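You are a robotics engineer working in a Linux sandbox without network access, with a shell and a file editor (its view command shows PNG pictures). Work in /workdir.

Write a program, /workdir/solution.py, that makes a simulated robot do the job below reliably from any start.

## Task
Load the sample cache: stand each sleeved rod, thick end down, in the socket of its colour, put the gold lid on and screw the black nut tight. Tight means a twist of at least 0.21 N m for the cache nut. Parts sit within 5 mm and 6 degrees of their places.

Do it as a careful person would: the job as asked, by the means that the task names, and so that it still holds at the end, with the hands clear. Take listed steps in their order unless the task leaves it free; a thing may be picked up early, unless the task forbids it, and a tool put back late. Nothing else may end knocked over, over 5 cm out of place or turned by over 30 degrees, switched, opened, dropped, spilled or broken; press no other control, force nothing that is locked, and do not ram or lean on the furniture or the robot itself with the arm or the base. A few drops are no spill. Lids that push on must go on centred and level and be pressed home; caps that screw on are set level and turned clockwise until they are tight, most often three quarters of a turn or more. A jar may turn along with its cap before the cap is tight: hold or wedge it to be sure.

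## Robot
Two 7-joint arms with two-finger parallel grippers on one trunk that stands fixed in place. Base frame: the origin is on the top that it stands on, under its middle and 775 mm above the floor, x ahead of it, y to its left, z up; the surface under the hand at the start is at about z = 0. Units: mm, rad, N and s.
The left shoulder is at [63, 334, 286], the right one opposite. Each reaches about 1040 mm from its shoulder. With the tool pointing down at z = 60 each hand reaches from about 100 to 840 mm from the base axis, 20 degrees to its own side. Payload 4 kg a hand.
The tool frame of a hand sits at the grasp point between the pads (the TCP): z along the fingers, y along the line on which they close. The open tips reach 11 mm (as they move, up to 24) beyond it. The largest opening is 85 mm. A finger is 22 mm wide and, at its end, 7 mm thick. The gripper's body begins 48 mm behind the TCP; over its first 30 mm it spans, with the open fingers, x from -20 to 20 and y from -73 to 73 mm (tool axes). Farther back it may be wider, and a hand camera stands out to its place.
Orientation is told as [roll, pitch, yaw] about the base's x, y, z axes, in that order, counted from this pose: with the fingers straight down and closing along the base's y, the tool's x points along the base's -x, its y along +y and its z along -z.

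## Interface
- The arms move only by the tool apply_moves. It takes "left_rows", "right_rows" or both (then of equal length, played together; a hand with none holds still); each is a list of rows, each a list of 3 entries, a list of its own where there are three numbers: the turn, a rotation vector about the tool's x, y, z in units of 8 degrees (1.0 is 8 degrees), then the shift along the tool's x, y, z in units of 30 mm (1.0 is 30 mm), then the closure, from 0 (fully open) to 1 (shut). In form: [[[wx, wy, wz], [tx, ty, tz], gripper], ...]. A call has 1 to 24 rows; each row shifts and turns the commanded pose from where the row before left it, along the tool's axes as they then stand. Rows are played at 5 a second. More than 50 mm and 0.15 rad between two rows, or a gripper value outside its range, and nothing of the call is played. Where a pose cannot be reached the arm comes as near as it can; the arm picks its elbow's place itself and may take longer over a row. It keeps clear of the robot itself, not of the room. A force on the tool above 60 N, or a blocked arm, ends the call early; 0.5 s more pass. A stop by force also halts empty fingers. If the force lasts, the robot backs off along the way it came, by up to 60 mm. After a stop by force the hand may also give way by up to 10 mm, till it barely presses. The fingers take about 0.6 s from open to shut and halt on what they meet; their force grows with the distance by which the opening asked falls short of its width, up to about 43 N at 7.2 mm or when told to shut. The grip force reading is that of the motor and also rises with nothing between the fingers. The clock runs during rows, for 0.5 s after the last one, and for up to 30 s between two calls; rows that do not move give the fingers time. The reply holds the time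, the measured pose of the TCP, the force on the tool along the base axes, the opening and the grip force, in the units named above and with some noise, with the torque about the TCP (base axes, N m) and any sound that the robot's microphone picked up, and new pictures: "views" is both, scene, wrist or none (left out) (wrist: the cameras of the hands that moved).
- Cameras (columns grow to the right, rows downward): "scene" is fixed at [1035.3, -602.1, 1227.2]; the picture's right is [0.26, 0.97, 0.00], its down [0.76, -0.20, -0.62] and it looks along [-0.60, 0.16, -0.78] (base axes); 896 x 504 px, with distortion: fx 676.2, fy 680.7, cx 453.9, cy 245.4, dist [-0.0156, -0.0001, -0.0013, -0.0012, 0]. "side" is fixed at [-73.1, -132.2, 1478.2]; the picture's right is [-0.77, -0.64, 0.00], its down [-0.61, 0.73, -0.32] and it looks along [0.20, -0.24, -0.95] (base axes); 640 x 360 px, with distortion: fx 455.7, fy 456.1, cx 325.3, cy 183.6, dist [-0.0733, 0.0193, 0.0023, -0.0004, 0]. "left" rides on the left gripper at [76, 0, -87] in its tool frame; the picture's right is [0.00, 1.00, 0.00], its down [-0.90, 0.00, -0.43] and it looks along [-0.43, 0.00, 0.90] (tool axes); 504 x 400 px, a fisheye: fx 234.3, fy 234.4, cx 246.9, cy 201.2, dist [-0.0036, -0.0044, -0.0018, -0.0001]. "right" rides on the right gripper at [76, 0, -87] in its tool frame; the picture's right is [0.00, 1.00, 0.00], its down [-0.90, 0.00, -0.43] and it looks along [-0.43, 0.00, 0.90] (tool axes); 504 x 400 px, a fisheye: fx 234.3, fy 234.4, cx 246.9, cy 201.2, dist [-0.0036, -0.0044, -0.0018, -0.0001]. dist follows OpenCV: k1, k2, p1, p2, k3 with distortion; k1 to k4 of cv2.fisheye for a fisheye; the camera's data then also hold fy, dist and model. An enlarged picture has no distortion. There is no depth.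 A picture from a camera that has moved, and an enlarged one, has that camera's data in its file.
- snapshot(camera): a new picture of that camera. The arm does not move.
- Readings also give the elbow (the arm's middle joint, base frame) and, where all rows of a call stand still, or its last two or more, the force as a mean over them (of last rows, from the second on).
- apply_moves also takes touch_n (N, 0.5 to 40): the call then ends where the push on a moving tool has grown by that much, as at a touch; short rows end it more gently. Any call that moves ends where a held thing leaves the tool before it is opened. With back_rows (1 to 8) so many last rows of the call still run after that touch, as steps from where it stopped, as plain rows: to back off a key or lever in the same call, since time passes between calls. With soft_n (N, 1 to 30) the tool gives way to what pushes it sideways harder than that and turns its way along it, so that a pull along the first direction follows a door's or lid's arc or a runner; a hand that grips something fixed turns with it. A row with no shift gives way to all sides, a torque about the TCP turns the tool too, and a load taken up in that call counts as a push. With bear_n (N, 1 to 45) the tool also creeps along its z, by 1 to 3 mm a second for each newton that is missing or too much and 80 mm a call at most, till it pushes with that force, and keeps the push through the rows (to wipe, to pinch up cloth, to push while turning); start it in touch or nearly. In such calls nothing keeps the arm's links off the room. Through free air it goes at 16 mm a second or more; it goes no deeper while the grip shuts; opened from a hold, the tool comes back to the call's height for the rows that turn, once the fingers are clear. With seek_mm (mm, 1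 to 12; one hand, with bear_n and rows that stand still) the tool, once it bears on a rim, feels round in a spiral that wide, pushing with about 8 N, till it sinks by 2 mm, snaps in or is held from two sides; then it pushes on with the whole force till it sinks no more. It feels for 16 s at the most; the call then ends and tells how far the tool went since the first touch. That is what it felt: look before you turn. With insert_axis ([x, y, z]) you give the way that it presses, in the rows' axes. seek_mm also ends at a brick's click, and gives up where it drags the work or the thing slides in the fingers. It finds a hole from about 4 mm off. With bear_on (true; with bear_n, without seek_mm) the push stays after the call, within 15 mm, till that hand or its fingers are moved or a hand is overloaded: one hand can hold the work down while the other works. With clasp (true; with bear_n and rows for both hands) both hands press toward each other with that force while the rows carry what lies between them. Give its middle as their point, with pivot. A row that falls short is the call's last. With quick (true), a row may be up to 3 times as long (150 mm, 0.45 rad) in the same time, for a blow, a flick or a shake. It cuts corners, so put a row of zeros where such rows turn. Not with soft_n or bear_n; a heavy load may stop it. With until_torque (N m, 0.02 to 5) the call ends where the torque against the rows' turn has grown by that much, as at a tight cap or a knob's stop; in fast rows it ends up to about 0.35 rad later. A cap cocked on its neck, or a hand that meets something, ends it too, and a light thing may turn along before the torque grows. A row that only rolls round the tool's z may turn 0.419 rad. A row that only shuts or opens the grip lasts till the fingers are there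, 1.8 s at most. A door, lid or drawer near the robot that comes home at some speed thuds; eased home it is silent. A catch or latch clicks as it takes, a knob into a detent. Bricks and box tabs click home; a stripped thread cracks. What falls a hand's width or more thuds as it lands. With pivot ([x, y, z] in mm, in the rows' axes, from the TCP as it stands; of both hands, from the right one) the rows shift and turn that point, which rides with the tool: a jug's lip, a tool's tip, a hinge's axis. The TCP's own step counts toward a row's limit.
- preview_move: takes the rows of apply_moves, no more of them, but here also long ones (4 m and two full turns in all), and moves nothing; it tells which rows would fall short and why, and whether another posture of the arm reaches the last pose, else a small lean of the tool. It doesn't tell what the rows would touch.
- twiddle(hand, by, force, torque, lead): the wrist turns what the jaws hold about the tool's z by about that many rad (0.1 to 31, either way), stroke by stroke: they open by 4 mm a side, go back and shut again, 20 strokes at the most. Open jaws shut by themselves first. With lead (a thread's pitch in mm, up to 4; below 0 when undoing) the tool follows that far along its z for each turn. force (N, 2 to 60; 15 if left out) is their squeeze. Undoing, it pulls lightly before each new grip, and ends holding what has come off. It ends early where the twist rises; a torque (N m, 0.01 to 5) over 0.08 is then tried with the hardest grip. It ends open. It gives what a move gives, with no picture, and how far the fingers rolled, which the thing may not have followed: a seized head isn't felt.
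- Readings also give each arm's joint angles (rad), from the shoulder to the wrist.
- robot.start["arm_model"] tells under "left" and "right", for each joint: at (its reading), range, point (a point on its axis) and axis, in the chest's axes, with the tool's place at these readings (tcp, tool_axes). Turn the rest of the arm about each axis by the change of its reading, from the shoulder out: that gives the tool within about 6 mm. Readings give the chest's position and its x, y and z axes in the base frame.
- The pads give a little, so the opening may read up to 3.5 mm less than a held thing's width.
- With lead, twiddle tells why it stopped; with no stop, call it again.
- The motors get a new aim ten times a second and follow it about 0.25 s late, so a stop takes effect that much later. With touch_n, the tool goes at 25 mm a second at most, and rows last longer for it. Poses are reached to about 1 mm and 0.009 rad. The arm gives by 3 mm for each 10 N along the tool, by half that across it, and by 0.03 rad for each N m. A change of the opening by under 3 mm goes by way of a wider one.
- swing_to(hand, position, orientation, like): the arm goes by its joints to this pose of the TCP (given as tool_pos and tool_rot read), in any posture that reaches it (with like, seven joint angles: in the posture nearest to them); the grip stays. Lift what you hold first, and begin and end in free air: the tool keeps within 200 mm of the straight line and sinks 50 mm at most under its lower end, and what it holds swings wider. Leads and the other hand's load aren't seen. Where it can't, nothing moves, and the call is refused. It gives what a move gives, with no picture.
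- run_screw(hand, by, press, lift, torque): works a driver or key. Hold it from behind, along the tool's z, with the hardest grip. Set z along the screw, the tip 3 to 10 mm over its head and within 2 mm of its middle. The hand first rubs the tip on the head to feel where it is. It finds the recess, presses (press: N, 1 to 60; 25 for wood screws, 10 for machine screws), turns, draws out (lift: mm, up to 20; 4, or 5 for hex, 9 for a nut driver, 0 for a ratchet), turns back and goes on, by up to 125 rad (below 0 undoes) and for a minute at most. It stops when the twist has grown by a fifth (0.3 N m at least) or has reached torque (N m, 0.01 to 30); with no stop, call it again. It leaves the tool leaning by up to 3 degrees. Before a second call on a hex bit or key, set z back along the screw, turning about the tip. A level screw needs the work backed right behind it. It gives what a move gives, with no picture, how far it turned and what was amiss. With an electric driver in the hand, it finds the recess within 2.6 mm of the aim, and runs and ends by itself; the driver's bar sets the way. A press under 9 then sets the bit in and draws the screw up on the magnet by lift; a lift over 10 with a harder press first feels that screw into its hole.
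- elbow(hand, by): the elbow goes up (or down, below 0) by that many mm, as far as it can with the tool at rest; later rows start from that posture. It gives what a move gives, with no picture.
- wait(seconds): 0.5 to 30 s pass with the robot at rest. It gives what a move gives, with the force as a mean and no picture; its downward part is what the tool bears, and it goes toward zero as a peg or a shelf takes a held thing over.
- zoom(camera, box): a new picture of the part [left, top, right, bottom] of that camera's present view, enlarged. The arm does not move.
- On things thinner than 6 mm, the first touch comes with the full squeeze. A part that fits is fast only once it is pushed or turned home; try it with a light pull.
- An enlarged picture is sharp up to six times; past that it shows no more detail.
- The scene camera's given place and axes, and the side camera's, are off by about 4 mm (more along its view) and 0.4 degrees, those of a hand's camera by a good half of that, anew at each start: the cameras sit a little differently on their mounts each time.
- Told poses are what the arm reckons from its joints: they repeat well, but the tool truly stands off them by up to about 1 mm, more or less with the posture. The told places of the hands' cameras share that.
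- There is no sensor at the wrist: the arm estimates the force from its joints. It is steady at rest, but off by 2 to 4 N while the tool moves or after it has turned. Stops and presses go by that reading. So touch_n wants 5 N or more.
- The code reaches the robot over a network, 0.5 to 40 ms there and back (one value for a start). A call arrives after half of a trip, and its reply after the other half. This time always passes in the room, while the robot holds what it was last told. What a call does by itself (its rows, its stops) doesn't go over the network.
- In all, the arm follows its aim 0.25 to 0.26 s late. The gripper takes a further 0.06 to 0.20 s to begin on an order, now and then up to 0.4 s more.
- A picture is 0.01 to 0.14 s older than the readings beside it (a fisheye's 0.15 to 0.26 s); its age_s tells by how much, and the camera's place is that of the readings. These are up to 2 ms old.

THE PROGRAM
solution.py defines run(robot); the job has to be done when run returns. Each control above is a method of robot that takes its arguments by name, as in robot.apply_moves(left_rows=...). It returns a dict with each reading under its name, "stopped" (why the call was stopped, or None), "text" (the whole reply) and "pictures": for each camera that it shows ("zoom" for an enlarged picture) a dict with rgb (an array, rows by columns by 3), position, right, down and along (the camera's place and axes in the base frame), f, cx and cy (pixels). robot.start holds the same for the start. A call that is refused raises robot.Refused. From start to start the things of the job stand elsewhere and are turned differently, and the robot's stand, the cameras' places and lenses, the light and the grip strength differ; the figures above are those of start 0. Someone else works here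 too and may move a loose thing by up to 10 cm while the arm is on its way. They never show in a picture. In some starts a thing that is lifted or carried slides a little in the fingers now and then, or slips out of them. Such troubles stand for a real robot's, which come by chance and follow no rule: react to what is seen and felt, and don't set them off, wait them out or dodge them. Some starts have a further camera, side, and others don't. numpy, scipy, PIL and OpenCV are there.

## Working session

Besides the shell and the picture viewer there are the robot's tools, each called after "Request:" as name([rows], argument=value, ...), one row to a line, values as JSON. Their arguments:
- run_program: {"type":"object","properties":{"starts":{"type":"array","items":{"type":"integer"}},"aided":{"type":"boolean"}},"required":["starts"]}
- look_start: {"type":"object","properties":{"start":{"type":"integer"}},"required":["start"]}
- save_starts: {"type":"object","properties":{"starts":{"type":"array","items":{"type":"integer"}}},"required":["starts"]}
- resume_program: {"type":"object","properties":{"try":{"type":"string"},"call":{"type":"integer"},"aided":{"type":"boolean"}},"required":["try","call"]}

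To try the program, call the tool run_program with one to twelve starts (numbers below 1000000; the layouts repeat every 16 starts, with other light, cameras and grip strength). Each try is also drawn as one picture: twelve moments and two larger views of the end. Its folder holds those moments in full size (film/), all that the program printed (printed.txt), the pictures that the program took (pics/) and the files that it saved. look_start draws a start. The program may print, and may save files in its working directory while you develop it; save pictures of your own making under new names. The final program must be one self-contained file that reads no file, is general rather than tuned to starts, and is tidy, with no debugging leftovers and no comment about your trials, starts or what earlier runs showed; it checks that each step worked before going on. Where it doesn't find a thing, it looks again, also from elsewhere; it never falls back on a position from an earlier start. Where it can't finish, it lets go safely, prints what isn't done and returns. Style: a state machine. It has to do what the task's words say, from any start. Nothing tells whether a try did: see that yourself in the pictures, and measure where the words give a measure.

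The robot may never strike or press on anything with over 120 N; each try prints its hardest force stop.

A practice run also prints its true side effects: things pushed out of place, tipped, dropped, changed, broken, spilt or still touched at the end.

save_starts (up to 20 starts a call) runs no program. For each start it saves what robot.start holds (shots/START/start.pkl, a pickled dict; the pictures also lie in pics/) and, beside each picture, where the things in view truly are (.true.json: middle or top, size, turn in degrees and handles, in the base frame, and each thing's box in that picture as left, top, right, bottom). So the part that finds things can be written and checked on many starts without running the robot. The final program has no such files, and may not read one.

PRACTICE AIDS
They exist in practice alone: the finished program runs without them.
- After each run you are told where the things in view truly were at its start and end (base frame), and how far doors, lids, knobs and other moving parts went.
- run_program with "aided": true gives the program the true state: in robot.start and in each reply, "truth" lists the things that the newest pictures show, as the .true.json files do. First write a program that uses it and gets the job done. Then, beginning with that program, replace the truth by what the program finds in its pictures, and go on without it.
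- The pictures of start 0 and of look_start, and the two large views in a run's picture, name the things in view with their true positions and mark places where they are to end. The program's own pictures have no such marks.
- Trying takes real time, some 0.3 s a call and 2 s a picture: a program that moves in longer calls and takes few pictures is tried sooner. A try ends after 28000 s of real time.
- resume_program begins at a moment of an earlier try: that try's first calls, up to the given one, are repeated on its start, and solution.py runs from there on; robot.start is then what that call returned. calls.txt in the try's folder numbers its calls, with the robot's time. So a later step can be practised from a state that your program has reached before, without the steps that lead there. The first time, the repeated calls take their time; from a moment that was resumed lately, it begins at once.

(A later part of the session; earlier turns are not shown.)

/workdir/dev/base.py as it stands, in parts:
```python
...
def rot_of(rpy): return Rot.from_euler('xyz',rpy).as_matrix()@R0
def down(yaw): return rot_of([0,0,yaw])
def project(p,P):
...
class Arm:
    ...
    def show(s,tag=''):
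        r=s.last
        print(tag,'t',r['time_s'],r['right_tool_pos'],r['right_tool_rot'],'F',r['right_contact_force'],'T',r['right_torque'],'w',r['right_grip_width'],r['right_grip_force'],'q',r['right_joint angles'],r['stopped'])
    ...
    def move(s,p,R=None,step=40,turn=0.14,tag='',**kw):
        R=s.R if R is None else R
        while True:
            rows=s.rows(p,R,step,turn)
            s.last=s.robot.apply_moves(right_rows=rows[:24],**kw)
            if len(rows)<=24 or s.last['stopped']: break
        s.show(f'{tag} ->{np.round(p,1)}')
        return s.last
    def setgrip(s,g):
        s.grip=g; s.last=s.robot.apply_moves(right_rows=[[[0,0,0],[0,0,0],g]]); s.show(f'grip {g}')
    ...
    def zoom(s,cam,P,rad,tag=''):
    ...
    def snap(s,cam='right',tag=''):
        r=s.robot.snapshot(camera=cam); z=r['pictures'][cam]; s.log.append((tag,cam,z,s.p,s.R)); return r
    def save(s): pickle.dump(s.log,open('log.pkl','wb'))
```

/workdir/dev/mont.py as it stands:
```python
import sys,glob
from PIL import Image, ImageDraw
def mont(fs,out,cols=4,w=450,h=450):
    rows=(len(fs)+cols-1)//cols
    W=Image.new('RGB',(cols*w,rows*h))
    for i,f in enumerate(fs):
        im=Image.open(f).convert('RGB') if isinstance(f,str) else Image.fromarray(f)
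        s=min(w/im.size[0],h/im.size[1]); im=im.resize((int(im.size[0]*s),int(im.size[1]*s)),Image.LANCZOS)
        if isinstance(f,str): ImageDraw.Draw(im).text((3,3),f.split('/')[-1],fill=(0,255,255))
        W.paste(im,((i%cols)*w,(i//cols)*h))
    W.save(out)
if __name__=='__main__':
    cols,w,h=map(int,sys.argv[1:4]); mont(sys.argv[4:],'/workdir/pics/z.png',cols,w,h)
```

View /workdir/pics/z.png

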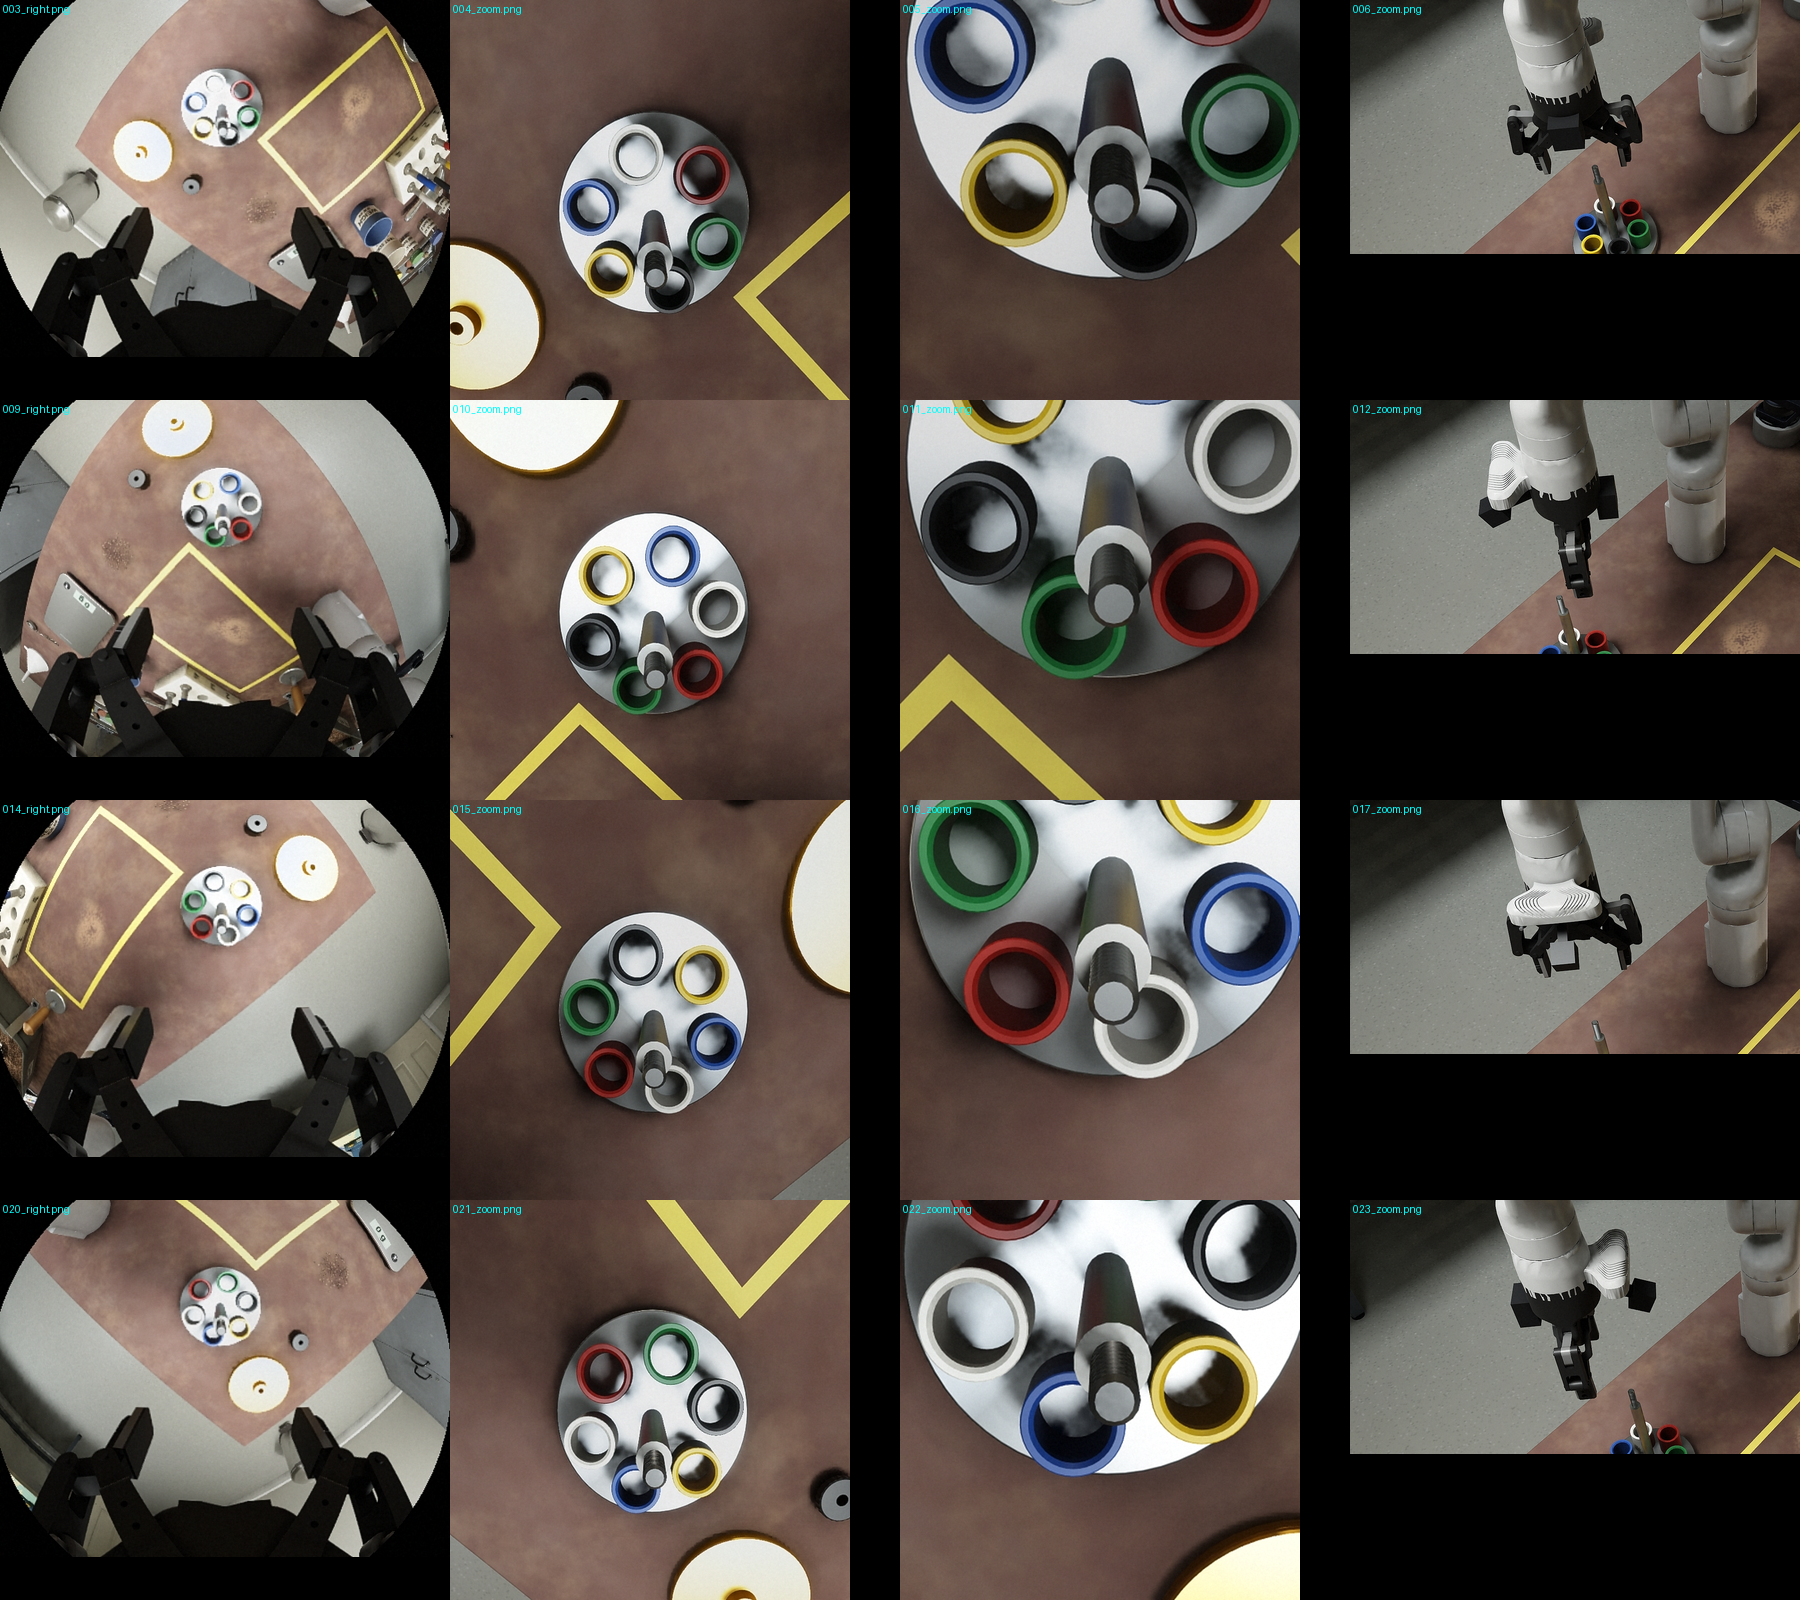

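```bash
cd /workdir; cat > dev/m1.py <<'E'
import sys; sys.path.insert(0,'dev')
from base import *
from mont import mont
from scipy.optimize import least_squares
log=pickle.load(open('runs/003_start2/log.pkl','rb'))
ms=[]
for s in range(20):
    d=pickle.load(open(f'shots/{s}/start.pkl','rb')); p=d['pictures']['right']; R=np.array(d['arm_model']['right']['tool_axes']).T
    R=rot_of(d['right_tool_rot'])
    ms.append(np.r_[R.T@(p['position']-d['right_tool_pos']),R.T@p['along'],R.T@p['right'],p['cx'],p['cy']])
np.set_printoptions(precision=4,suppress=True,linewidth=160)
print(np.array(ms)); print(np.mean(ms,0))
for tag,cam,z,p,R in log:
    if cam=='right' and 'model' in z: print(R.T@(z['position']-p),R.T@z['along'],R.T@z['right'])
def rect(v,c,half,res):
    g=np.arange(-half,half+1e-6,res); X,Y=np.meshgrid(g,g)
    u=project(v,np.stack([X.ravel()+c[0],Y.ravel()+c[1],0*X.ravel()+c[2]],1)).reshape(X.shape+(2,)).astype(np.float32)
    return cv2.remap(v['rgb'],u[...,0],u[...,1],cv2.INTER_CUBIC)
import json
from PIL import Image
def load(f):
    d=json.load(open(f+'.json')); d={k:np.array(v) if isinstance(v,list) else v for k,v in d.items()}; d['rgb']=np.array(Image.open(f+'.png').convert('RGB')); return d
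E
python3 dev/m1.py
```

```text
[[ 75.      -0.6    -87.3     -0.4305  -0.0003   0.9026  -0.0005   1.       0.0002 246.9    201.2   ]
 [ 75.5993  -0.7756 -87.      -0.43     0.0009   0.9028   0.0023   1.       0.0001 246.9    201.2   ]
 [ 75.799    0.5516 -87.2     -0.431    0.0012   0.9024  -0.0005   1.      -0.0015 246.9    201.2   ]
 [ 74.6      0.5    -87.4     -0.4301  -0.0002   0.9027   0.0005   1.       0.0005 246.9    201.2   ]
 [ 74.1255  -0.6747 -87.3473  -0.4273   0.0009   0.9042  -0.0001   1.      -0.001  246.9    201.2   ]
 [ 77.       0.4    -87.1     -0.4319   0.0002   0.9019  -0.0004   1.      -0.0003 246.9    201.2   ]
 [ 75.5258  -1.1385 -87.155   -0.4308  -0.0006   0.9026  -0.0003   1.       0.0004 246.9    201.2   ]
 [ 75.      -0.9    -87.3     -0.4314   0.001    0.9021  -0.0003   1.      -0.0012 246.9    201.2   ]
 [ 75.0012  -0.55   -87.2     -0.4301  -0.0016   0.9028  -0.0018   1.       0.0009 246.9    201.2   ]
 [ 76.7002  -0.3954 -87.1991  -0.4294   0.0011   0.9031  -0.       1.      -0.0011 246.9    201.2   ]
 [ 76.2     -0.8    -87.2     -0.4298  -0.0002   0.9029   0.0002   1.       0.0002 246.9    201.2   ]
 [ 76.6      0.4    -87.2     -0.4298  -0.002    0.9029  -0.0008   1.       0.0019 246.9    201.2   ]
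 [ 74.6249   0.4496 -87.2494  -0.4299  -0.0004   0.9029  -0.0005   1.       0.0002 246.9    201.2   ]
 [ 76.1      0.7    -87.5     -0.4322  -0.0005   0.9018   0.0004   1.       0.0008 246.9    201.2   ]
 [ 75.5254  -1.2    -87.3512  -0.4298  -0.0015   0.903   -0.0006   1.       0.0015 246.9    201.2   ]
 [ 76.5      0.9    -87.1     -0.4295  -0.0009   0.9031  -0.0009   1.       0.0005 246.9    201.2   ]
 [ 75.5     -0.8    -87.      -0.432   -0.0003   0.9019  -0.0012   1.      -0.0002 246.9    201.2   ]
 [ 76.3      0.7    -87.1     -0.4295  -0.0001   0.903   -0.0004   1.      -0.0001 246.9    201.2   ]
 [ 76.4      0.5    -87.      -0.4296   0.0001   0.903   -0.0002   1.      -0.0002 246.9    201.2   ]
 [ 76.8243   0.854  -87.1538  -0.4291  -0.0009   0.9033  -0.0009   1.       0.0005 246.9    201.2   ]]
[ 75.7463  -0.094  -87.2028  -0.4302  -0.0002   0.9027  -0.0003   1.       0.0001 246.9    201.2   ]
[ 76.1532   0.7154 -87.2008] [-0.431   0.001   0.9023] [ 0.0009  1.     -0.0007]
[ 75.123    0.6029 -87.3551] [-0.4326  0.0003  0.9017] [-0.0008  1.     -0.0007]
[ 74.8004  -0.8176 -87.1721] [-0.4316 -0.0017  0.9021] [-0.0003  1.      0.0017]
[ 76.2528  -0.5597 -87.1304] [-0.4294 -0.      0.9031] [-0.0003  1.     -0.0001]
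```

```bash
cd /workdir; cat > dev/vis.py <<'E'
import sys; sys.path.insert(0,'/workdir/dev')
from base import *
from mont import mont
from scipy.optimize import least_squares
from scipy.ndimage import map_coordinates, gaussian_filter1d
np.set_printoptions(precision=2,suppress=True,linewidth=170)
def samp(v,P):
    u=project(v,P.reshape(-1,3)).reshape(P.shape[:-1]+(2,)).astype(np.float32)
    return cv2.remap(v['rgb'].astype(np.float32),u[...,0],u[...,1],cv2.INTER_LINEAR,borderValue=(np.nan,)*3)
def rect(v,c,half,res):
    g=np.arange(-half,half+1e-6,res); X,Y=np.meshgrid(g,g)
    return np.nan_to_num(samp(v,np.stack([X+c[0],Y+c[1],0*X+c[2]],-1)))
def edge_pts(v,c,r,w,n=120):
    a=np.linspace(0,2*np.pi,n,endpoint=False); rr=r+np.linspace(-w,w,41)
    P=np.stack([c[0]+np.cos(a)[:,None]*rr,c[1]+np.sin(a)[:,None]*rr,c[2]+0*a[:,None]*rr],-1)
    I=samp(v,P); g=np.linalg.norm(gaussian_filter1d(I,2.5,axis=1,order=1),axis=2)
    ok=np.isfinite(g).all(1); g=np.nan_to_num(g); k=g.argmax(1); ok&=(k>3)&(k<37)
    return P[np.arange(n),k][ok],g.max(1)[ok]
def fit(v,c,r,ws):
    c=np.array(c,float)
    for i,w in enumerate(ws):
        P,g=edge_pts(v,c,r,w)
        if len(P)<20: return None
        s=least_squares(lambda x:np.hypot(P[:,0]-x[0],P[:,1]-x[1])-x[2],[c[0],c[1],r],loss='cauchy',f_scale=w/10)
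        c[:2]=s.x[:2]; r=s.x[2]
    return c,r,np.sum(abs(s.fun)<0.2)/120
def search(v,c,rs,half,res=0.25):
    I=rect(v,c,half+max(rs)+2,res); I=cv2.GaussianBlur(I,(0,0),1.5)
    gx,gy=cv2.Sobel(I,-1,1,0)/8,cv2.Sobel(I,-1,0,1)/8
    a,b,m=(gx*gx-gy*gy).sum(2),(2*gx*gy).sum(2),(gx*gx+gy*gy).sum(2)+9
    n=int((max(rs)+1)/res); X,Y=np.meshgrid(np.arange(-n,n+1)*res,np.arange(-n,n+1)*res); R=np.hypot(X,Y); T=np.arctan2(Y,X)
    K=sum(np.exp(-.5*((R-r)/res)**2) for r in rs); K/=K.sum()
    S=cv2.matchTemplate(a/m,(K*np.cos(2*T)).astype('f4'),cv2.TM_CCORR)+cv2.matchTemplate(b/m,(K*np.sin(2*T)).astype('f4'),cv2.TM_CCORR)
    i,j=np.unravel_index(S.argmax(),S.shape); o=(S.shape[0]-1)/2
    return np.array([c[0]+(j-o)*res,c[1]+(i-o)*res,c[2]]),S.max()
def profile(v,c,r0,r1):
    a=np.linspace(0,2*np.pi,180,endpoint=False); rr=np.arange(r0,r1,0.05)
    P=np.stack([c[0]+np.cos(a)[:,None]*rr,c[1]+np.sin(a)[:,None]*rr,c[2]+0*a[:,None]*rr],-1)
    g=np.nanmedian(np.linalg.norm(gaussian_filter1d(samp(v,P),2,axis=1,order=1),axis=2),0)
    return [(round(rr[i],2),round(float(g[i]),1)) for i in range(1,len(g)-1) if g[i]>g[i-1] and g[i]>=g[i+1] and g[i]>.7]
def tri(rays):
    A=np.zeros((3,3));b=np.zeros(3)
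    for o,p in rays:
        d=(p-o)/np.linalg.norm(p-o); M=np.eye(3)-np.outer(d,d); A+=M;b+=M@o
    return np.linalg.solve(A,b)
E
cat > dev/m2.py <<'E'
from vis import *
log=pickle.load(open('runs/003_start2/log.pkl','rb'))
Z=[z for t,c,z,p,R in log if c=='right' and 'model' not in z]
wide=Z[0:8:2]; near=Z[1:8:2]
rays=[]
for v in near:
    c,s=search(v,[85,-645,195],[3.3],6); f=fit(v,c,3.3,[.6,.4]); print(c,s,f,profile(v,f[0],1,6)); rays.append((v['position'],f[0]))
print(tri(rays))
rays=[]
for v in near:
    c,s=search(v,[85,-645,160],[7],6); f=fit(v,c,7,[1,.4]); print(c,s,f); rays.append((v['position'],f[0]))
print(tri(rays))
for k in range(6):
    a=np.radians(30+60*k); rays=[]
    for v in wide:
        c,s=search(v,[85+37*np.cos(a),-645+37*np.sin(a),48],[15.5,12],7); f=fit(v,c,15.5,[1,.8]); print(k,c,round(s,2),f[0],round(f[1],2),f[2],[(float(a),b) for a,b in profile(v,f[0],9,18)]); rays.append((v['position'],f[0]))
    print(tri(rays))
mont([rect(v,[85,-645,48],70,.25).clip(0,255).astype('u1') for v in wide[:2]],'pics/z.png',2,560,560)
E
python3 dev/m2.py
```

```text
[  85.   -640.75  195.  ] 0.8116598 (array([  84.97, -640.65,  195.  ]), np.float64(3.4593803827429674), np.float64(0.6083333333333333)) [(np.float64(2.7), 2.4), (np.float64(2.9), 1.2), (np.float64(3.4), 9.9), (np.float64(4.1), 1.1), (np.float64(4.3), 1.1), (np.float64(4.45), 1.0), (np.float64(4.6), 1.1), (np.float64(4.9), 0.8), (np.float64(5.0), 0.8), (np.float64(5.2), 0.7)]
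[  82.75 -644.5   195.  ] 0.8411232 (array([  82.76, -644.6 ,  195.  ]), np.float64(2.9984983389663165), np.float64(1.0)) [(np.float64(3.0), 26.1), (np.float64(3.55), 0.7), (np.float64(3.8), 1.5), (np.float64(4.1), 1.4), (np.float64(4.2), 1.1), (np.float64(4.35), 0.8), (np.float64(4.5), 0.7), (np.float64(4.65), 0.8), (np.float64(5.1), 0.8), (np.float64(5.25), 0.7), (np.float64(5.55), 1.0)]
[  86.25 -646.5   195.  ] 0.79332364 (array([  86.14, -646.48,  195.  ]), np.float64(2.9928607442252164), np.float64(1.0)) [(np.float64(3.0), 33.1), (np.float64(3.8), 5.2), (np.float64(4.1), 1.6), (np.float64(4.25), 1.3), (np.float64(4.45), 1.3), (np.float64(4.75), 0.9), (np.float64(4.9), 0.9), (np.float64(5.05), 0.8), (np.float64(5.15), 0.9), (np.float64(5.3), 1.0), (np.float64(5.4), 1.0), (np.float64(5.6), 0.8), (np.float64(5.7), 0.9)]
[  88.25 -643.25  195.  ] 0.8356886 (array([  88.3 , -643.36,  195.  ]), np.float64(3.3799803434746405), np.float64(0.6833333333333333)) [(np.float64(2.75), 4.8), (np.float64(2.95), 1.8), (np.float64(3.4), 23.5), (np.float64(4.6), 0.9), (np.float64(4.8), 1.0), (np.float64(5.0), 1.0), (np.float64(5.15), 1.0), (np.float64(5.45), 1.2), (np.float64(5.65), 1.2), (np.float64(5.8), 1.0)]
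[  85.58 -643.76  184.17]
[  85.  -641.5  160. ] 0.55493194 (array([  85.08, -641.5 ,  160.  ]), np.float64(7.102450101726178), np.float64(0.8583333333333333))
[  83.   -644.25  160.  ] 0.607224 (array([  83.22, -644.2 ,  160.  ]), np.float64(7.120893764294691), np.float64(0.9083333333333333))
[  85.75 -645.75  160.  ] 0.55237883 (array([  85.78, -645.97,  160.  ]), np.float64(7.121203378503823), np.float64(0.7916666666666666))
[  78. -638.  160.] 0.51026964 (array([  77.43, -637.59,  160.  ]), np.float64(7.151261919567873), np.float64(0.7))
[  82.84 -642.24  157.21]
0 [ 120.04 -621.5    48.  ] 0.89 [ 120.24 -621.53   48.  ] 15.78 0.8416666666666667 [(11.6, 3.8), (11.85, 3.2), (12.45, 1.6), (12.8, 1.3), (13.4, 8.0), (15.8, 9.0)]
0 [ 118.54 -624.25   48.  ] 0.59 [ 118.56 -624.3    48.  ] 15.87 0.6583333333333333 [(11.75, 4.1), (12.4, 1.0), (12.5, 1.0), (12.7, 1.0), (12.9, 0.8), (13.5, 3.8), (15.9, 4.8)]
0 [ 121.29 -625.25   48.  ] 0.89 [ 121.35 -625.18   48.  ] 15.81 0.7083333333333334 [(11.85, 3.9), (13.4, 5.1), (13.55, 4.7), (15.8, 6.9)]
0 [ 122.29 -622.25   48.  ] 0.88 [ 122.44 -622.37   48.  ] 15.88 0.7666666666666667 [(9.75, 1.1), (10.1, 0.8), (10.3, 0.8), (10.95, 1.0), (11.75, 5.6), (12.3, 1.7), (13.35, 12.1), (15.4, 5.2), (15.95, 12.8)]
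[ 122.6  -622.2    31.57]
1 [  85.   -601.25   48.  ] 0.89 [  85.   -601.09   48.  ] 15.62 0.8 [(11.85, 3.1), (13.4, 11.6), (14.0, 1.1), (14.15, 1.2), (14.85, 0.8), (15.55, 8.4), (16.05, 3.4), (17.4, 0.7), (17.5, 0.8)]
1 [  83.5  -603.75   48.  ] 0.91 [  83.65 -603.71   48.  ] 15.83 0.7833333333333333 [(11.55, 3.2), (11.65, 3.2), (12.0, 3.2), (13.5, 3.7), (15.8, 4.3)]
1 [  86.25 -604.75   48.  ] 0.89 [  85.94 -604.7    48.  ] 15.91 0.6 [(11.6, 3.2), (13.45, 3.2), (15.9, 4.0)]
1 [  87.25 -602.     48.  ] 0.89 [  87.34 -601.88   48.  ] 15.62 0.6333333333333333 [(11.8, 4.3), (12.55, 1.0), (13.45, 9.9), (14.15, 1.1), (14.9, 0.8), (15.45, 6.5), (15.9, 4.2), (16.1, 4.7), (16.25, 4.4)]
[  85.5  -600.7    32.39]
2 [  49.71 -621.25   48.  ] 0.81 [  49.89 -621.3    48.  ] 15.99 0.7 [(9.2, 1.1), (9.65, 1.3), (9.9, 0.8), (10.05, 0.8), (10.25, 1.0), (10.5, 1.2), (10.75, 1.5), (10.9, 1.4), (11.8, 16.5), (12.5, 1.8), (13.45, 6.9), (15.6, 5.4), (16.05, 7.3)]
2 [  48.21 -624.     48.  ] 0.96 [  48.27 -623.95   48.  ] 16.0 0.9833333333333333 [(11.85, 19.4), (12.5, 2.2), (12.65, 1.9), (13.45, 4.5), (15.1, 0.7), (15.2, 0.8), (16.05, 18.1), (16.65, 1.2), (16.75, 1.3)]
2 [  50.96 -625.     48.  ] 0.68 [  50.92 -624.89   48.  ] 15.98 0.775 [(11.8, 12.2), (12.45, 1.4), (12.6, 1.2), (13.45, 3.2), (15.0, 0.8), (15.1, 0.9), (15.95, 13.5), (16.9, 0.9)]
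2 [  52.21 -622.     48.  ] 0.84 [  52.18 -622.14   48.  ] 16.01 0.7083333333333334 [(10.65, 0.7), (11.75, 13.9), (13.4, 4.0), (16.05, 16.5), (16.85, 0.9)]
[  48.45 -621.95   31.96]
3 [  49.71 -662.     48.  ] 0.91 [  49.73 -661.98   48.  ] 15.86 0.875 [(11.55, 4.3), (11.85, 5.1), (11.95, 5.1), (12.5, 1.5), (13.45, 12.1), (14.05, 1.2), (14.15, 1.3), (15.85, 13.7)]
3 [  48.21 -664.75   48.  ] 0.91 [  48.18 -664.48   48.  ] 16.0 1.0 [(9.95, 0.9), (10.1, 0.8), (10.2, 0.9), (10.3, 1.2), (10.5, 1.2), (10.75, 1.0), (11.8, 6.8), (12.55, 1.1), (12.7, 1.1), (13.4, 14.6), (14.1, 1.8), (14.9, 1.3), (15.4, 8.6), (16.0, 18.9), (16.65, 1.3)]
3 [  50.96 -665.5    48.  ] 0.91 [  50.6  -665.58   48.  ] 15.81 0.7333333333333333 [(11.6, 4.0), (11.95, 2.9), (13.35, 8.0), (15.8, 10.6)]
3 [  52.46 -662.75   48.  ] 0.63 [  52.24 -662.8    48.  ] 15.74 0.5333333333333333 [(11.6, 4.4), (11.95, 3.8), (12.45, 1.3), (12.8, 1.4), (13.45, 9.1), (14.25, 0.9), (14.35, 0.8), (14.95, 1.0), (15.7, 8.2), (15.85, 7.9)]
[  48.35 -664.76   32.23]
4 [  84.75 -682.25   48.  ] 0.9 [  84.9  -682.25   48.  ] 15.93 0.8583333333333333 [(11.6, 9.0), (12.0, 7.1), (12.3, 3.4), (12.45, 2.8), (12.55, 2.4), (13.4, 9.0), (14.85, 1.0), (15.0, 1.0), (15.85, 12.6), (15.95, 12.8), (16.8, 1.5)]
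4 [  83.25 -685.     48.  ] 0.93 [  83.29 -684.94   48.  ] 15.94 0.7833333333333333 [(11.75, 11.8), (13.4, 9.7), (15.05, 1.1), (15.5, 4.1), (15.95, 9.6)]
4 [  86. -686.   48.] 0.93 [  85.78 -685.87   48.  ] 15.95 0.7833333333333333 [(11.8, 11.5), (13.4, 7.5), (15.0, 1.0), (15.95, 8.5)]
4 [  87.5 -683.    48. ] 0.87 [  87.26 -682.96   48.  ] 15.94 0.825 [(11.6, 10.3), (12.0, 6.9), (12.5, 2.6), (13.45, 8.2), (15.9, 12.5), (16.75, 1.6)]
[  85.32 -686.18   31.77]
5 [ 119.79 -662.     48.  ] 0.49 [ 119.85 -662.11   48.  ] 15.75 0.5833333333333334 [(11.6, 1.3), (11.7, 1.3), (12.85, 1.1), (13.5, 7.8), (14.25, 0.9), (14.45, 0.7), (15.0, 0.9), (15.65, 6.3), (15.8, 6.4), (16.5, 1.8)]
5 [ 118.29 -664.75   48.  ] 0.7 [ 118.66 -664.86   48.  ] 15.8 0.7416666666666667 [(11.5, 0.9), (13.0, 3.5), (13.4, 7.4), (15.05, 1.4), (15.2, 1.5), (15.8, 10.1)]
5 [ 121.29 -666.5    48.  ] 0.74 [ 120.98 -665.69   48.  ] 15.97 0.8583333333333333 [(11.1, 1.1), (11.8, 1.3), (12.75, 0.8), (13.4, 13.0), (14.1, 1.3), (14.85, 1.1), (15.4, 7.2), (16.0, 21.9), (16.65, 1.9)]
5 [ 122.54 -663.     48.  ] 0.82 [ 122.42 -662.85   48.  ] 15.83 0.8333333333333334 [(11.6, 1.6), (11.9, 1.8), (12.4, 0.9), (13.4, 15.7), (14.05, 1.5), (14.5, 0.7), (15.85, 14.0)]
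[ 122.41 -664.96   31.65]
```

```bash
cd /workdir; cat > dev/e2.py <<'E'
def run(robot):
    a=Arm(robot); a.show()
    T=robot.start['truth']
    rods=[np.array(t['centre']) for t in T if t['name']=='sleeved rod']
    lid=[np.array(t['centre']) for t in T if t['name']=='cache lid'][0]*[1,1,0]
    nut=[np.array(t['centre']) for t in T if t['name']=='cache nut'][0]*[1,1,0]
    C=np.array([85,-645,0.]); Z=np.array([0,0,1.])
    a.move([250,-600,330],down(0))
    for yaw in [0,90,180,250]:
        R=down(np.radians(yaw))
        for off,h in [(0,230),(76,230),(-60,300)]:
            a.move(C+[0,0,h]-R[:,0]*off,R)
            a.last=robot.wait(seconds=0.5); a.show('wait')
            a.zoom('right',C+[0,0,50],70,tag=f'cal')
            a.zoom('right',C+[0,0,195],22,tag=f'stud')
    R=down(np.radians(180))
    for nm,P in [('lid',lid+Z*15),('nut',nut+Z*15)]:
        for off,h in [(76,230),(-70,230)]:
            a.move(P*[1,1,0]+[0,0,h]-R[:,0]*off,R)
            a.zoom('right',P,70 if nm=='lid' else 50,tag=nm)
    a.move([250,-600,330],down(np.radians(180)))
    R=down(np.radians(210)); rod=rods[2]*[1,1,0]
    a.grip=0.5
    a.move(rod+Z*200,R)
    a.zoom('right',rod+Z*152,30,'rodtop'); a.snap(tag='rack')
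    a.move(rod+Z*148,R,step=10)
    a.move(rod+Z*148,R,step=10)
    a.snap(tag='pregrip')
    a.setgrip(1)
    a.move(rod+Z*200,R,step=10)
    a.move(rod+Z*330,R)
    S=C+40*np.array([np.cos(np.radians(30)),np.sin(np.radians(30)),0])
    a.move(S+Z*360,R)
    a.snap(tag='held'); a.zoom('right',a.p-Z*70,60,'held'); a.zoom('scene',a.p-Z*70,90,'held')
    a.move(S+Z*205,R)
    a.zoom('right',S+Z*55,40,'above')
    a.move(S+Z*150,R,step=5,touch_n=8); print(a.last['text'])
    a.zoom('scene',a.p-Z*30,120,'in')
    a.setgrip(0.7)
    a.move(S+Z*230,R)
    R=down(np.radians(90))
    a.grip=0.4
    a.move(lid+Z*230,R)
    a.move(lid+Z*60,R)
    a.zoom('right',lid+Z*20,35,'lidnear')
    a.move(lid+Z*25,R,step=3,touch_n=6)
    a.move(a.p+Z*4,R)
    a.setgrip(1)
    a.move(lid+Z*270,R)
    a.snap(tag='heldlid'); a.zoom('right',a.p-Z*15,30,'heldlid'); a.zoom('scene',a.p-Z*20,70,'heldlid')
    a.move([300,-700,400],R)
    a.move([300,-700,400],Rot.from_euler('x',-1.45).as_matrix()@R)
    a.zoom('scene',a.p,90,'underlid')
    a.move([300,-700,400],R)
    a.move(C+Z*245,R)
    a.move(C+Z*245,R)
    a.zoom('scene',a.p-Z*40,70,'lidover')
    a.move(C+Z*180,R,step=3,touch_n=6); print(a.last['text'])
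    a.last=robot.apply_moves(right_rows=[[[0,0,0],[0,0,0],1]]*5,bear_n=8,seek_mm=4); print(a.last['text'])
    a.zoom('scene',a.p-Z*40,70,'lidon')
    a.setgrip(0.4)
    a.move(C+Z*260,R)
    a.zoom('right',C+Z*190,30,'lidon');a.zoom('scene',C+Z*180,70,'lidon')
    a.move(nut+Z*260,R)
    a.move(nut+Z*60,R)
    a.zoom('right',nut+Z*17,35,'nutnear')
    a.move(nut+Z*10,R,step=3,touch_n=6)
    a.move(a.p+Z*6,R)
    a.setgrip(1)
    a.move(nut+Z*270,R)
    a.snap(tag='heldnut'); a.zoom('right',a.p-Z*15,30,'heldnut'); a.zoom('scene',a.p-Z*20,50,'heldnut')
    a.move([300,-700,400],R)
    a.move([300,-700,400],Rot.from_euler('x',-1.45).as_matrix()@R)
    a.zoom('scene',a.p,50,'undernut')
    a.move([300,-700,400],R)
    a.move(C+Z*235,R)
    a.move(C+Z*235,R)
    a.move(C+Z*180,R,step=3,touch_n=6); print(a.last['text'])
    a.zoom('scene',a.p-Z*20,50,'nuton')
    a.save()
E
cat dev/base.py dev/e2.py > solution.py
```

```text
(no output)
```

Request:
run_program(starts=[3], aided=true)

```text
start 3: the program ran to its end; ended at 144 s after 119 calls; force stops 0; side effects: cache nut is still touched; picture: runs/004_start3/film.png
truly, at the start (base frame, mm): sleeved rod middle [423.0, -219.0, 80.0], turned -178.0 degrees; sleeved rod middle [445.0, -275.0, 80.0], turned -128.0 degrees; sleeved rod middle [400.0, -163.0, 80.0], turned 132.0 degrees; sleeved rod middle [367.0, -242.0, 80.0], turned -18.0 degrees; sleeved rod middle [468.0, -330.0, 80.0], turned -78.0 degrees; sleeved rod middle [412.0, -353.0, 80.0], turned 82.0 degrees; cache lid middle [-14.0, -835.0, 14.0], turned -145.0 degrees; cache nut middle [117.0, -809.0, 9.0], turned 169.0 degrees; weighing cup middle [480.0, -560.0, 40.0], turned -90.0 degrees; rod rack middle [406.0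, -258.0, 21.0], turned -68.0 degrees; jar lid middle [750.0, -280.0, 89.0], turned -102.0 degrees; sample jar middle [750.0, -280.0, 47.0], turned -102.0 degrees; soil scoop middle [610.0, -350.0, 21.0], turned -90.0 degrees; soil cup middle [620.0, -550.0, 48.0], turned -90.0 degrees; soil tamper middle [240.0, -220.0, 68.0], turned -90.0 degrees; jar lid middle [758.0, -375.0, 89.0], turned -94.0 degrees
truly, at the end (base frame, mm): sleeved rod middle [423.0, -219.0, 80.0], turned -178.0 degrees; sleeved rod middle [445.0, -275.0, 80.0], turned -128.0 degrees; sleeved rod middle [120.0, -624.0, 90.0], turned 132.0 degrees; sleeved rod middle [367.0, -242.0, 80.0], turned -18.0 degrees; sleeved rod middle [468.0, -330.0, 80.0], turned -78.0 degrees; sleeved rod middle [412.0, -353.0, 80.0], turned 82.0 degrees; cache lid middle [86.0, -645.0, 169.0], turned -157.0 degrees; cache nut middle [85.0, -645.0, 198.0], turned 168.0 degrees; sample cache middle [85.0, -645.0, 98.0], turned -90.0 degrees; rod rack middle [406.0, -258.0, 21.0], turned -68.0 degrees; jar lid middle [750.0, -280.0, 89.0], turned -102.0 degrees; sample jar middle [750.0, -280.0, 47.0], turned -102.0 degrees; soil scoop middle [610.0, -350.0, 21.0], turned -90.0 degrees; soil tamper middle [240.0, -220.0, 68.0], turned -90.0 degrees; jar lid middle [758.0, -375.0, 89.0], turned -94.0 degrees; bench scale tare button middle [424.0, -785.0, 19.0], slid to -0.0 (shut 0.0, open 2.0)
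truly, parts that move: bench scale tare button slides from 0 (shut) to 2 (open) mm: -0 at the start, -0 to -0 on the way, -0 at the end
[482. 266. 551. 334.] 3337.1 -20.0 -152.7 [ 0.1667  0.7101 -0.6841] [ 0.1667  0.7101 -0.6841]
 ->[ 300 -700  400] t 132.2 [300.6, -700.1, 399.6] [0.0, 0.0, 1.571] F [-1.9, 0.4, -0.1] T [-0.07, 0.01, -0.02] w 31.2 35.1 q [1.529, -0.403, 2.21, 1.215, 0.323, 1.674, -0.815] None
 ->[ 300 -700  400] t 135.2 [299.4, -700.5, 400.2] [0.0, 1.444, 1.571] F [-2.0, 4.3, 0.0] T [-0.34, 1.28, 0.93] w 31.2 35.2 q [0.747, 1.096, 2.0, 2.403, 0.876, -0.164, -1.806] None
zoom undernut scene [590. 120. 654. 184.] 3539.4 -887.4 988.5 [ 0.1667  0.7101 -0.6841] [ 0.1667  0.7101 -0.6841]
 ->[ 300 -700  400] t 138.8 [300.7, -701.1, 401.2] [0.002, 0.004, 1.571] F [-0.9, 0.0, -0.6] T [-0.11, 0.09, 0.03] w 31.2 35.6 q [1.489, -0.429, 2.112, 1.21, 0.374, 1.691, -0.859] None
 ->[  85. -645.  235.] t 140.7 [85.1, -643.6, 233.7] [0.0, 0.0, 1.564] F [-0.3, -0.3, 0.7] T [-0.02, 0.06, 0.01] w 31.2 35.0 q [0.67, -0.159, 2.103, 2.028, 0.159, 1.037, -0.22] None
 ->[  85. -645.  235.] t 141.4 [84.7, -645.2, 236.0] [0.002, 0.0, 1.573] F [-0.9, 0.2, 0.1] T [-0.1, 0.02, 0.07] w 31.2 35.1 q [0.668, -0.161, 2.101, 2.019, 0.162, 1.045, -0.213] None
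 ->[  85. -645.  180.] t 143.8 [84.7, -645.3, 215.6] [-0.002, 0.0, 1.573] F [-0.2, -1.6, 0.8] T [0.35, -0.03, 0.07] w 31.2 35.3 q [0.703, -0.209, 2.112, 2.061, 0.215, 0.981, -0.272] stopped in row 9 (right hand): the force on the tool changed by as much as was asked; the commanded pose now lies on the row's line, as far along as the tool got
time_s: 143.8
left_tool_pos: [535.4, -92.2, 258.1]
left_tool_rot: [0.0, 0.0, 0.0]
left_contact_force: [-0.6, 0.7, 0.9]
left_torque: [-0.23, -0.23, -0.01]
left_grip_width: 85.3
left_grip_force: 0.1
left_joint angles: [0.745, 0.869, 0.068, 0.67, -0.052, 1.604, 2.44]
left_elbow: [300.1, 115.9, 557.1]
right_tool_pos: [84.7, -645.3, 215.6]
right_tool_rot: [-0.002, 0.0, 1.573]
right_contact_force: [-0.2, -1.6, 0.8]
right_torque: [0.35, -0.03, 0.07]
right_grip_width: 31.2
right_grip_force: 35.3
right_joint angles: [0.703, -0.209, 2.112, 2.061, 0.215, 0.981, -0.272]
right_elbow: [6.9, -395.3, 699.0]
right joints allow a turn about the tool's z of: [2.967, -4.538]
chest position: [0.1, 0.0, 285.6]
chest axes: [[1.0, 0.0, 0.0], [0.0, 1.0, 0.0], [0.0, 0.0, 1.0]]
stopped in row 9 (right hand): the force on the tool changed by as much as was asked; the commanded pose now lies on the row's line, as far along as the tool got
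zoom nuton scene [437. 224. 494. 281.] 3997.6 344.1 189.5 [ 0.1667  0.7101 -0.6841] [ 0.1667  0.7101 -0.6841]
```

```bash
cd /workdir; grep -v -E '^(zoom|left_|right_|chest|time_s|right j)' runs/004_start3/printed.txt | sed 's/ T \[[^]]*\]//; s/ q \[[^]]*\]//' | cut -c1-230 | sed -n '3,8p;30,75p'; python3 - <<'E'
import sys; sys.path.insert(0,'dev')
from vis import *
log=pickle.load(open('runs/004_start3/log.pkl','rb'))
print([l[0] for l in log[24:]])
mont([l[2]['rgb'] for l in log[24:] if l[1]=='right'],'pics/z.png',5,360,360)
mont([l[2]['rgb'][:,150:750] for l in log[24:] if l[1]!='right'],'pics/z2.png',5,360,310)
E
```

```text
 ->[  85. -645.  230.] t 4.0 [84.0, -645.2, 230.4] [0.002, 0.0, 0.0] F [-1.2, 1.1, 0.1] w 85.3 0.0 None
wait t 5.0 [84.6, -644.9, 230.6] [0.0, 0.0, 0.0] F [-1.1, 0.6, 0.4] w 85.3 0.2 None
 ->[ 161. -645.  230.] t 6.8 [159.2, -645.5, 229.8] [0.0, 0.0, 0.0] F [-0.6, 0.1, 0.4] w 85.3 0.1 None
wait t 7.8 [159.3, -645.5, 229.7] [0.0, 0.002, 0.0] F [-0.5, 0.2, 0.3] w 85.3 0.1 None
 ->[  25. -645.  300.] t 9.9 [26.1, -645.2, 300.0] [0.0, 0.0, 0.0] F [-0.9, -0.7, 0.9] w 85.3 0.1 None
wait t 11.0 [26.1, -645.1, 299.9] [0.0, 0.0, 0.0] F [-0.9, -0.4, 1.0] w 85.3 0.1 None
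 ->[ 187. -809.  230.] t 45.1 [187.8, -808.6, 229.9] [0.0, -0.002, 3.14] F [6.3, -5.7, 1.8] w 85.3 0.1 None
 ->[ 250 -600  330] t 47.0 [247.4, -600.5, 330.1] [0.001, 0.003, 3.14] F [5.8, -6.7, 2.7] w 85.3 0.1 None
 ->[ 400. -163.  200.] t 50.1 [398.8, -163.1, 201.0] [-0.017, 0.018, -2.623] F [5.2, -11.3, 2.3] w 42.8 0.0 None
 ->[ 400. -163.  148.] t 52.6 [400.5, -162.3, 149.9] [0.012, -0.012, -2.613] F [6.1, -5.8, 2.4] w 42.8 0.1 None
 ->[ 400. -163.  148.] t 53.4 [400.2, -163.5, 147.6] [0.005, -0.007, -2.613] F [5.6, -5.0, 2.4] w 42.8 0.0 None
grip 1 t 55.2 [400.3, -163.4, 147.8] [0.005, -0.007, -2.613] F [5.2, -4.4, 2.9] w 16.0 35.9 None
 ->[ 400. -163.  200.] t 56.9 [399.2, -163.5, 198.1] [0.002, 0.002, -2.618] F [4.4, -7.0, -2.8] w 16.0 35.7 None
 ->[ 400. -163.  330.] t 58.3 [396.8, -164.2, 316.4] [0.004, -0.087, -2.62] F [3.3, -3.6, -27.5] w 16.0 36.1 None
 ->[ 119.6 -625.   360. ] t 61.6 [122.1, -624.9, 330.2] [-0.012, 0.092, -2.615] F [7.7, -4.5, 1.3] w 16.0 35.8 None
 ->[ 119.6 -625.   205. ] t 63.0 [120.0, -625.5, 205.4] [0.001, -0.002, -2.623] F [7.2, -6.1, 1.2] w 16.0 35.9 None
 ->[ 119.6 -625.   150. ] t 66.1 [119.3, -624.8, 158.0] [0.001, -0.003, -2.623] F [-0.5, 0.3, -0.2] w 16.0 35.7 stopped in row 12 (right hand): the force on the tool changed by as much as was asked; the commanded pose now lies on 
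stopped in row 12 (right hand): the force on the tool changed by as much as was asked; the commanded pose now lies on the row's line, as far along as the tool got
grip 0.7 t 67.5 [119.3, -624.8, 157.9] [0.002, -0.004, -2.615] F [-0.9, 0.7, -0.5] w 26.0 0.1 None
 ->[ 119.6 -625.   230. ] t 68.5 [119.1, -625.0, 230.0] [0.003, 0.002, -2.622] F [-0.8, -0.1, 0.4] w 26.0 0.1 None
 ->[ -14. -835.  230.] t 72.0 [-13.2, -835.1, 229.4] [0.004, -0.005, 1.571] F [-2.1, 3.3, -0.5] w 50.8 0.0 None
 ->[ -14. -835.   60.] t 73.5 [-13.3, -835.3, 59.3] [-0.002, -0.002, 1.574] F [-2.4, 2.4, 0.9] w 50.8 0.1 None
 ->[ -14. -835.   25.] t 76.5 [-14.6, -835.3, 33.0] [-0.002, 0.0, 1.572] F [1.6, 0.3, 0.6] w 50.8 0.1 stopped in row 12 (right hand): the force on the tool changed by as much as was asked; the commanded pose now lies on the row's 
 ->[ -14.6 -835.3   37. ] t 77.2 [-15.3, -835.0, 37.3] [-0.002, 0.0, 1.569] F [0.8, 0.0, -1.0] w 50.8 0.1 None
grip 1 t 78.8 [-15.3, -835.0, 37.1] [-0.002, 0.002, 1.564] F [0.6, 0.0, -0.6] w 25.6 36.2 None
 ->[ -14. -835.  270.] t 81.3 [-13.0, -834.5, 268.3] [0.0, 0.005, 1.573] F [0.4, -0.4, -3.7] w 25.6 35.7 None
 ->[ 300 -700  400] t 83.9 [299.7, -700.1, 399.7] [0.003, -0.005, 1.572] F [-0.3, 0.5, -2.4] w 25.6 36.1 None
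 ->[ 300 -700  400] t 87.6 [300.3, -700.3, 400.5] [0.007, 1.45, 1.581] F [0.8, 4.3, -2.1] w 25.6 36.4 None
 ->[ 300 -700  400] t 90.6 [300.2, -699.5, 400.0] [0.0, -0.002, 1.569] F [-0.1, -0.4, -2.7] w 25.6 36.0 None
 ->[  85. -645.  245.] t 92.7 [85.5, -645.8, 244.3] [0.0, 0.002, 1.566] F [0.4, 0.6, -1.8] w 25.2 35.9 None
 ->[  85. -645.  245.] t 93.4 [84.3, -645.4, 245.4] [0.0, 0.002, 1.576] F [0.9, -1.1, -2.9] w 25.2 36.1 None
 ->[  85. -645.  180.] t 98.0 [85.2, -645.2, 192.0] [0.0, 0.002, 1.568] F [-0.8, 1.0, 1.5] w 25.2 35.5 stopped in row 20 (right hand): the force on the tool changed by as much as was asked; the commanded pose now lies on the row's
stopped in row 20 (right hand): the force on the tool changed by as much as was asked; the commanded pose now lies on the row's line, as far along as the tool got
the right tool went since the first touch: [2.6, -0.2, 0.3]
grip 0.4 t 117.1 [85.8, -645.8, 191.8] [0.006, 0.005, 1.569] F [0.0, 1.3, -0.2] w 51.7 0.0 None
 ->[  85. -645.  260.] t 118.0 [89.2, -641.7, 257.4] [-0.006, -0.002, 1.569] F [-1.1, 1.4, -0.5] w 51.7 0.1 None
 ->[ 117. -809.  260.] t 119.8 [117.8, -809.9, 258.9] [-0.007, -0.007, 1.569] F [-1.1, 2.6, 0.1] w 51.7 0.0 None
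 ->[ 117. -809.   60.] t 121.3 [115.8, -809.1, 59.6] [0.005, -0.003, 1.578] F [0.3, 1.3, 0.4] w 51.7 0.1 None
 ->[ 117. -809.   10.] t 125.1 [116.7, -810.0, 20.8] [0.0, 0.004, 1.571] F [-0.5, 1.3, 1.1] w 51.7 0.5 stopped in row 16 (right hand): the force on the tool changed by as much as was asked; the commanded pose now lies on the row's
 ->[ 116.7 -810.    26.8] t 125.8 [116.8, -809.5, 26.8] [0.0, 0.004, 1.573] F [-0.6, 0.9, -0.3] w 51.7 0.0 None
grip 1 t 127.4 [117.0, -809.4, 26.6] [0.0, 0.004, 1.573] F [-0.6, 0.9, 0.0] w 31.2 36.1 None
 ->[ 117. -809.  270.] t 130.1 [116.9, -810.2, 269.4] [-0.002, 0.0, 1.571] F [0.2, -0.1, 0.9] w 31.2 35.8 None
 ->[ 300 -700  400] t 132.2 [300.6, -700.1, 399.6] [0.0, 0.0, 1.571] F [-1.9, 0.4, -0.1] w 31.2 35.1 None
 ->[ 300 -700  400] t 135.2 [299.4, -700.5, 400.2] [0.0, 1.444, 1.571] F [-2.0, 4.3, 0.0] w 31.2 35.2 None
 ->[ 300 -700  400] t 138.8 [300.7, -701.1, 401.2] [0.002, 0.004, 1.571] F [-0.9, 0.0, -0.6] w 31.2 35.6 None
 ->[  85. -645.  235.] t 140.7 [85.1, -643.6, 233.7] [0.0, 0.0, 1.564] F [-0.3, -0.3, 0.7] w 31.2 35.0 None
 ->[  85. -645.  235.] t 141.4 [84.7, -645.2, 236.0] [0.002, 0.0, 1.573] F [-0.9, 0.2, 0.1] w 31.2 35.1 None
 ->[  85. -645.  180.] t 143.8 [84.7, -645.3, 215.6] [-0.002, 0.0, 1.573] F [-0.2, -1.6, 0.8] w 31.2 35.3 stopped in row 9 (right hand): the force on the tool changed by as much as was asked; the commanded pose now lies on the row
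stopped in row 9 (right hand): the force on the tool changed by as much as was asked; the commanded pose now lies on the row's line, as far along as the tool got
['lid', 'lid', 'nut', 'nut', 'rodtop', 'rack', 'pregrip', 'held', 'held', 'held', 'above', 'in', 'lidnear', 'heldlid', 'heldlid', 'heldlid', 'underlid', 'lidover', 'lidon', 'lidon', 'lidon', 'nutnear', 'heldnut', 'heldnut', 'heldnut', 'undernut', 'nuton']
```

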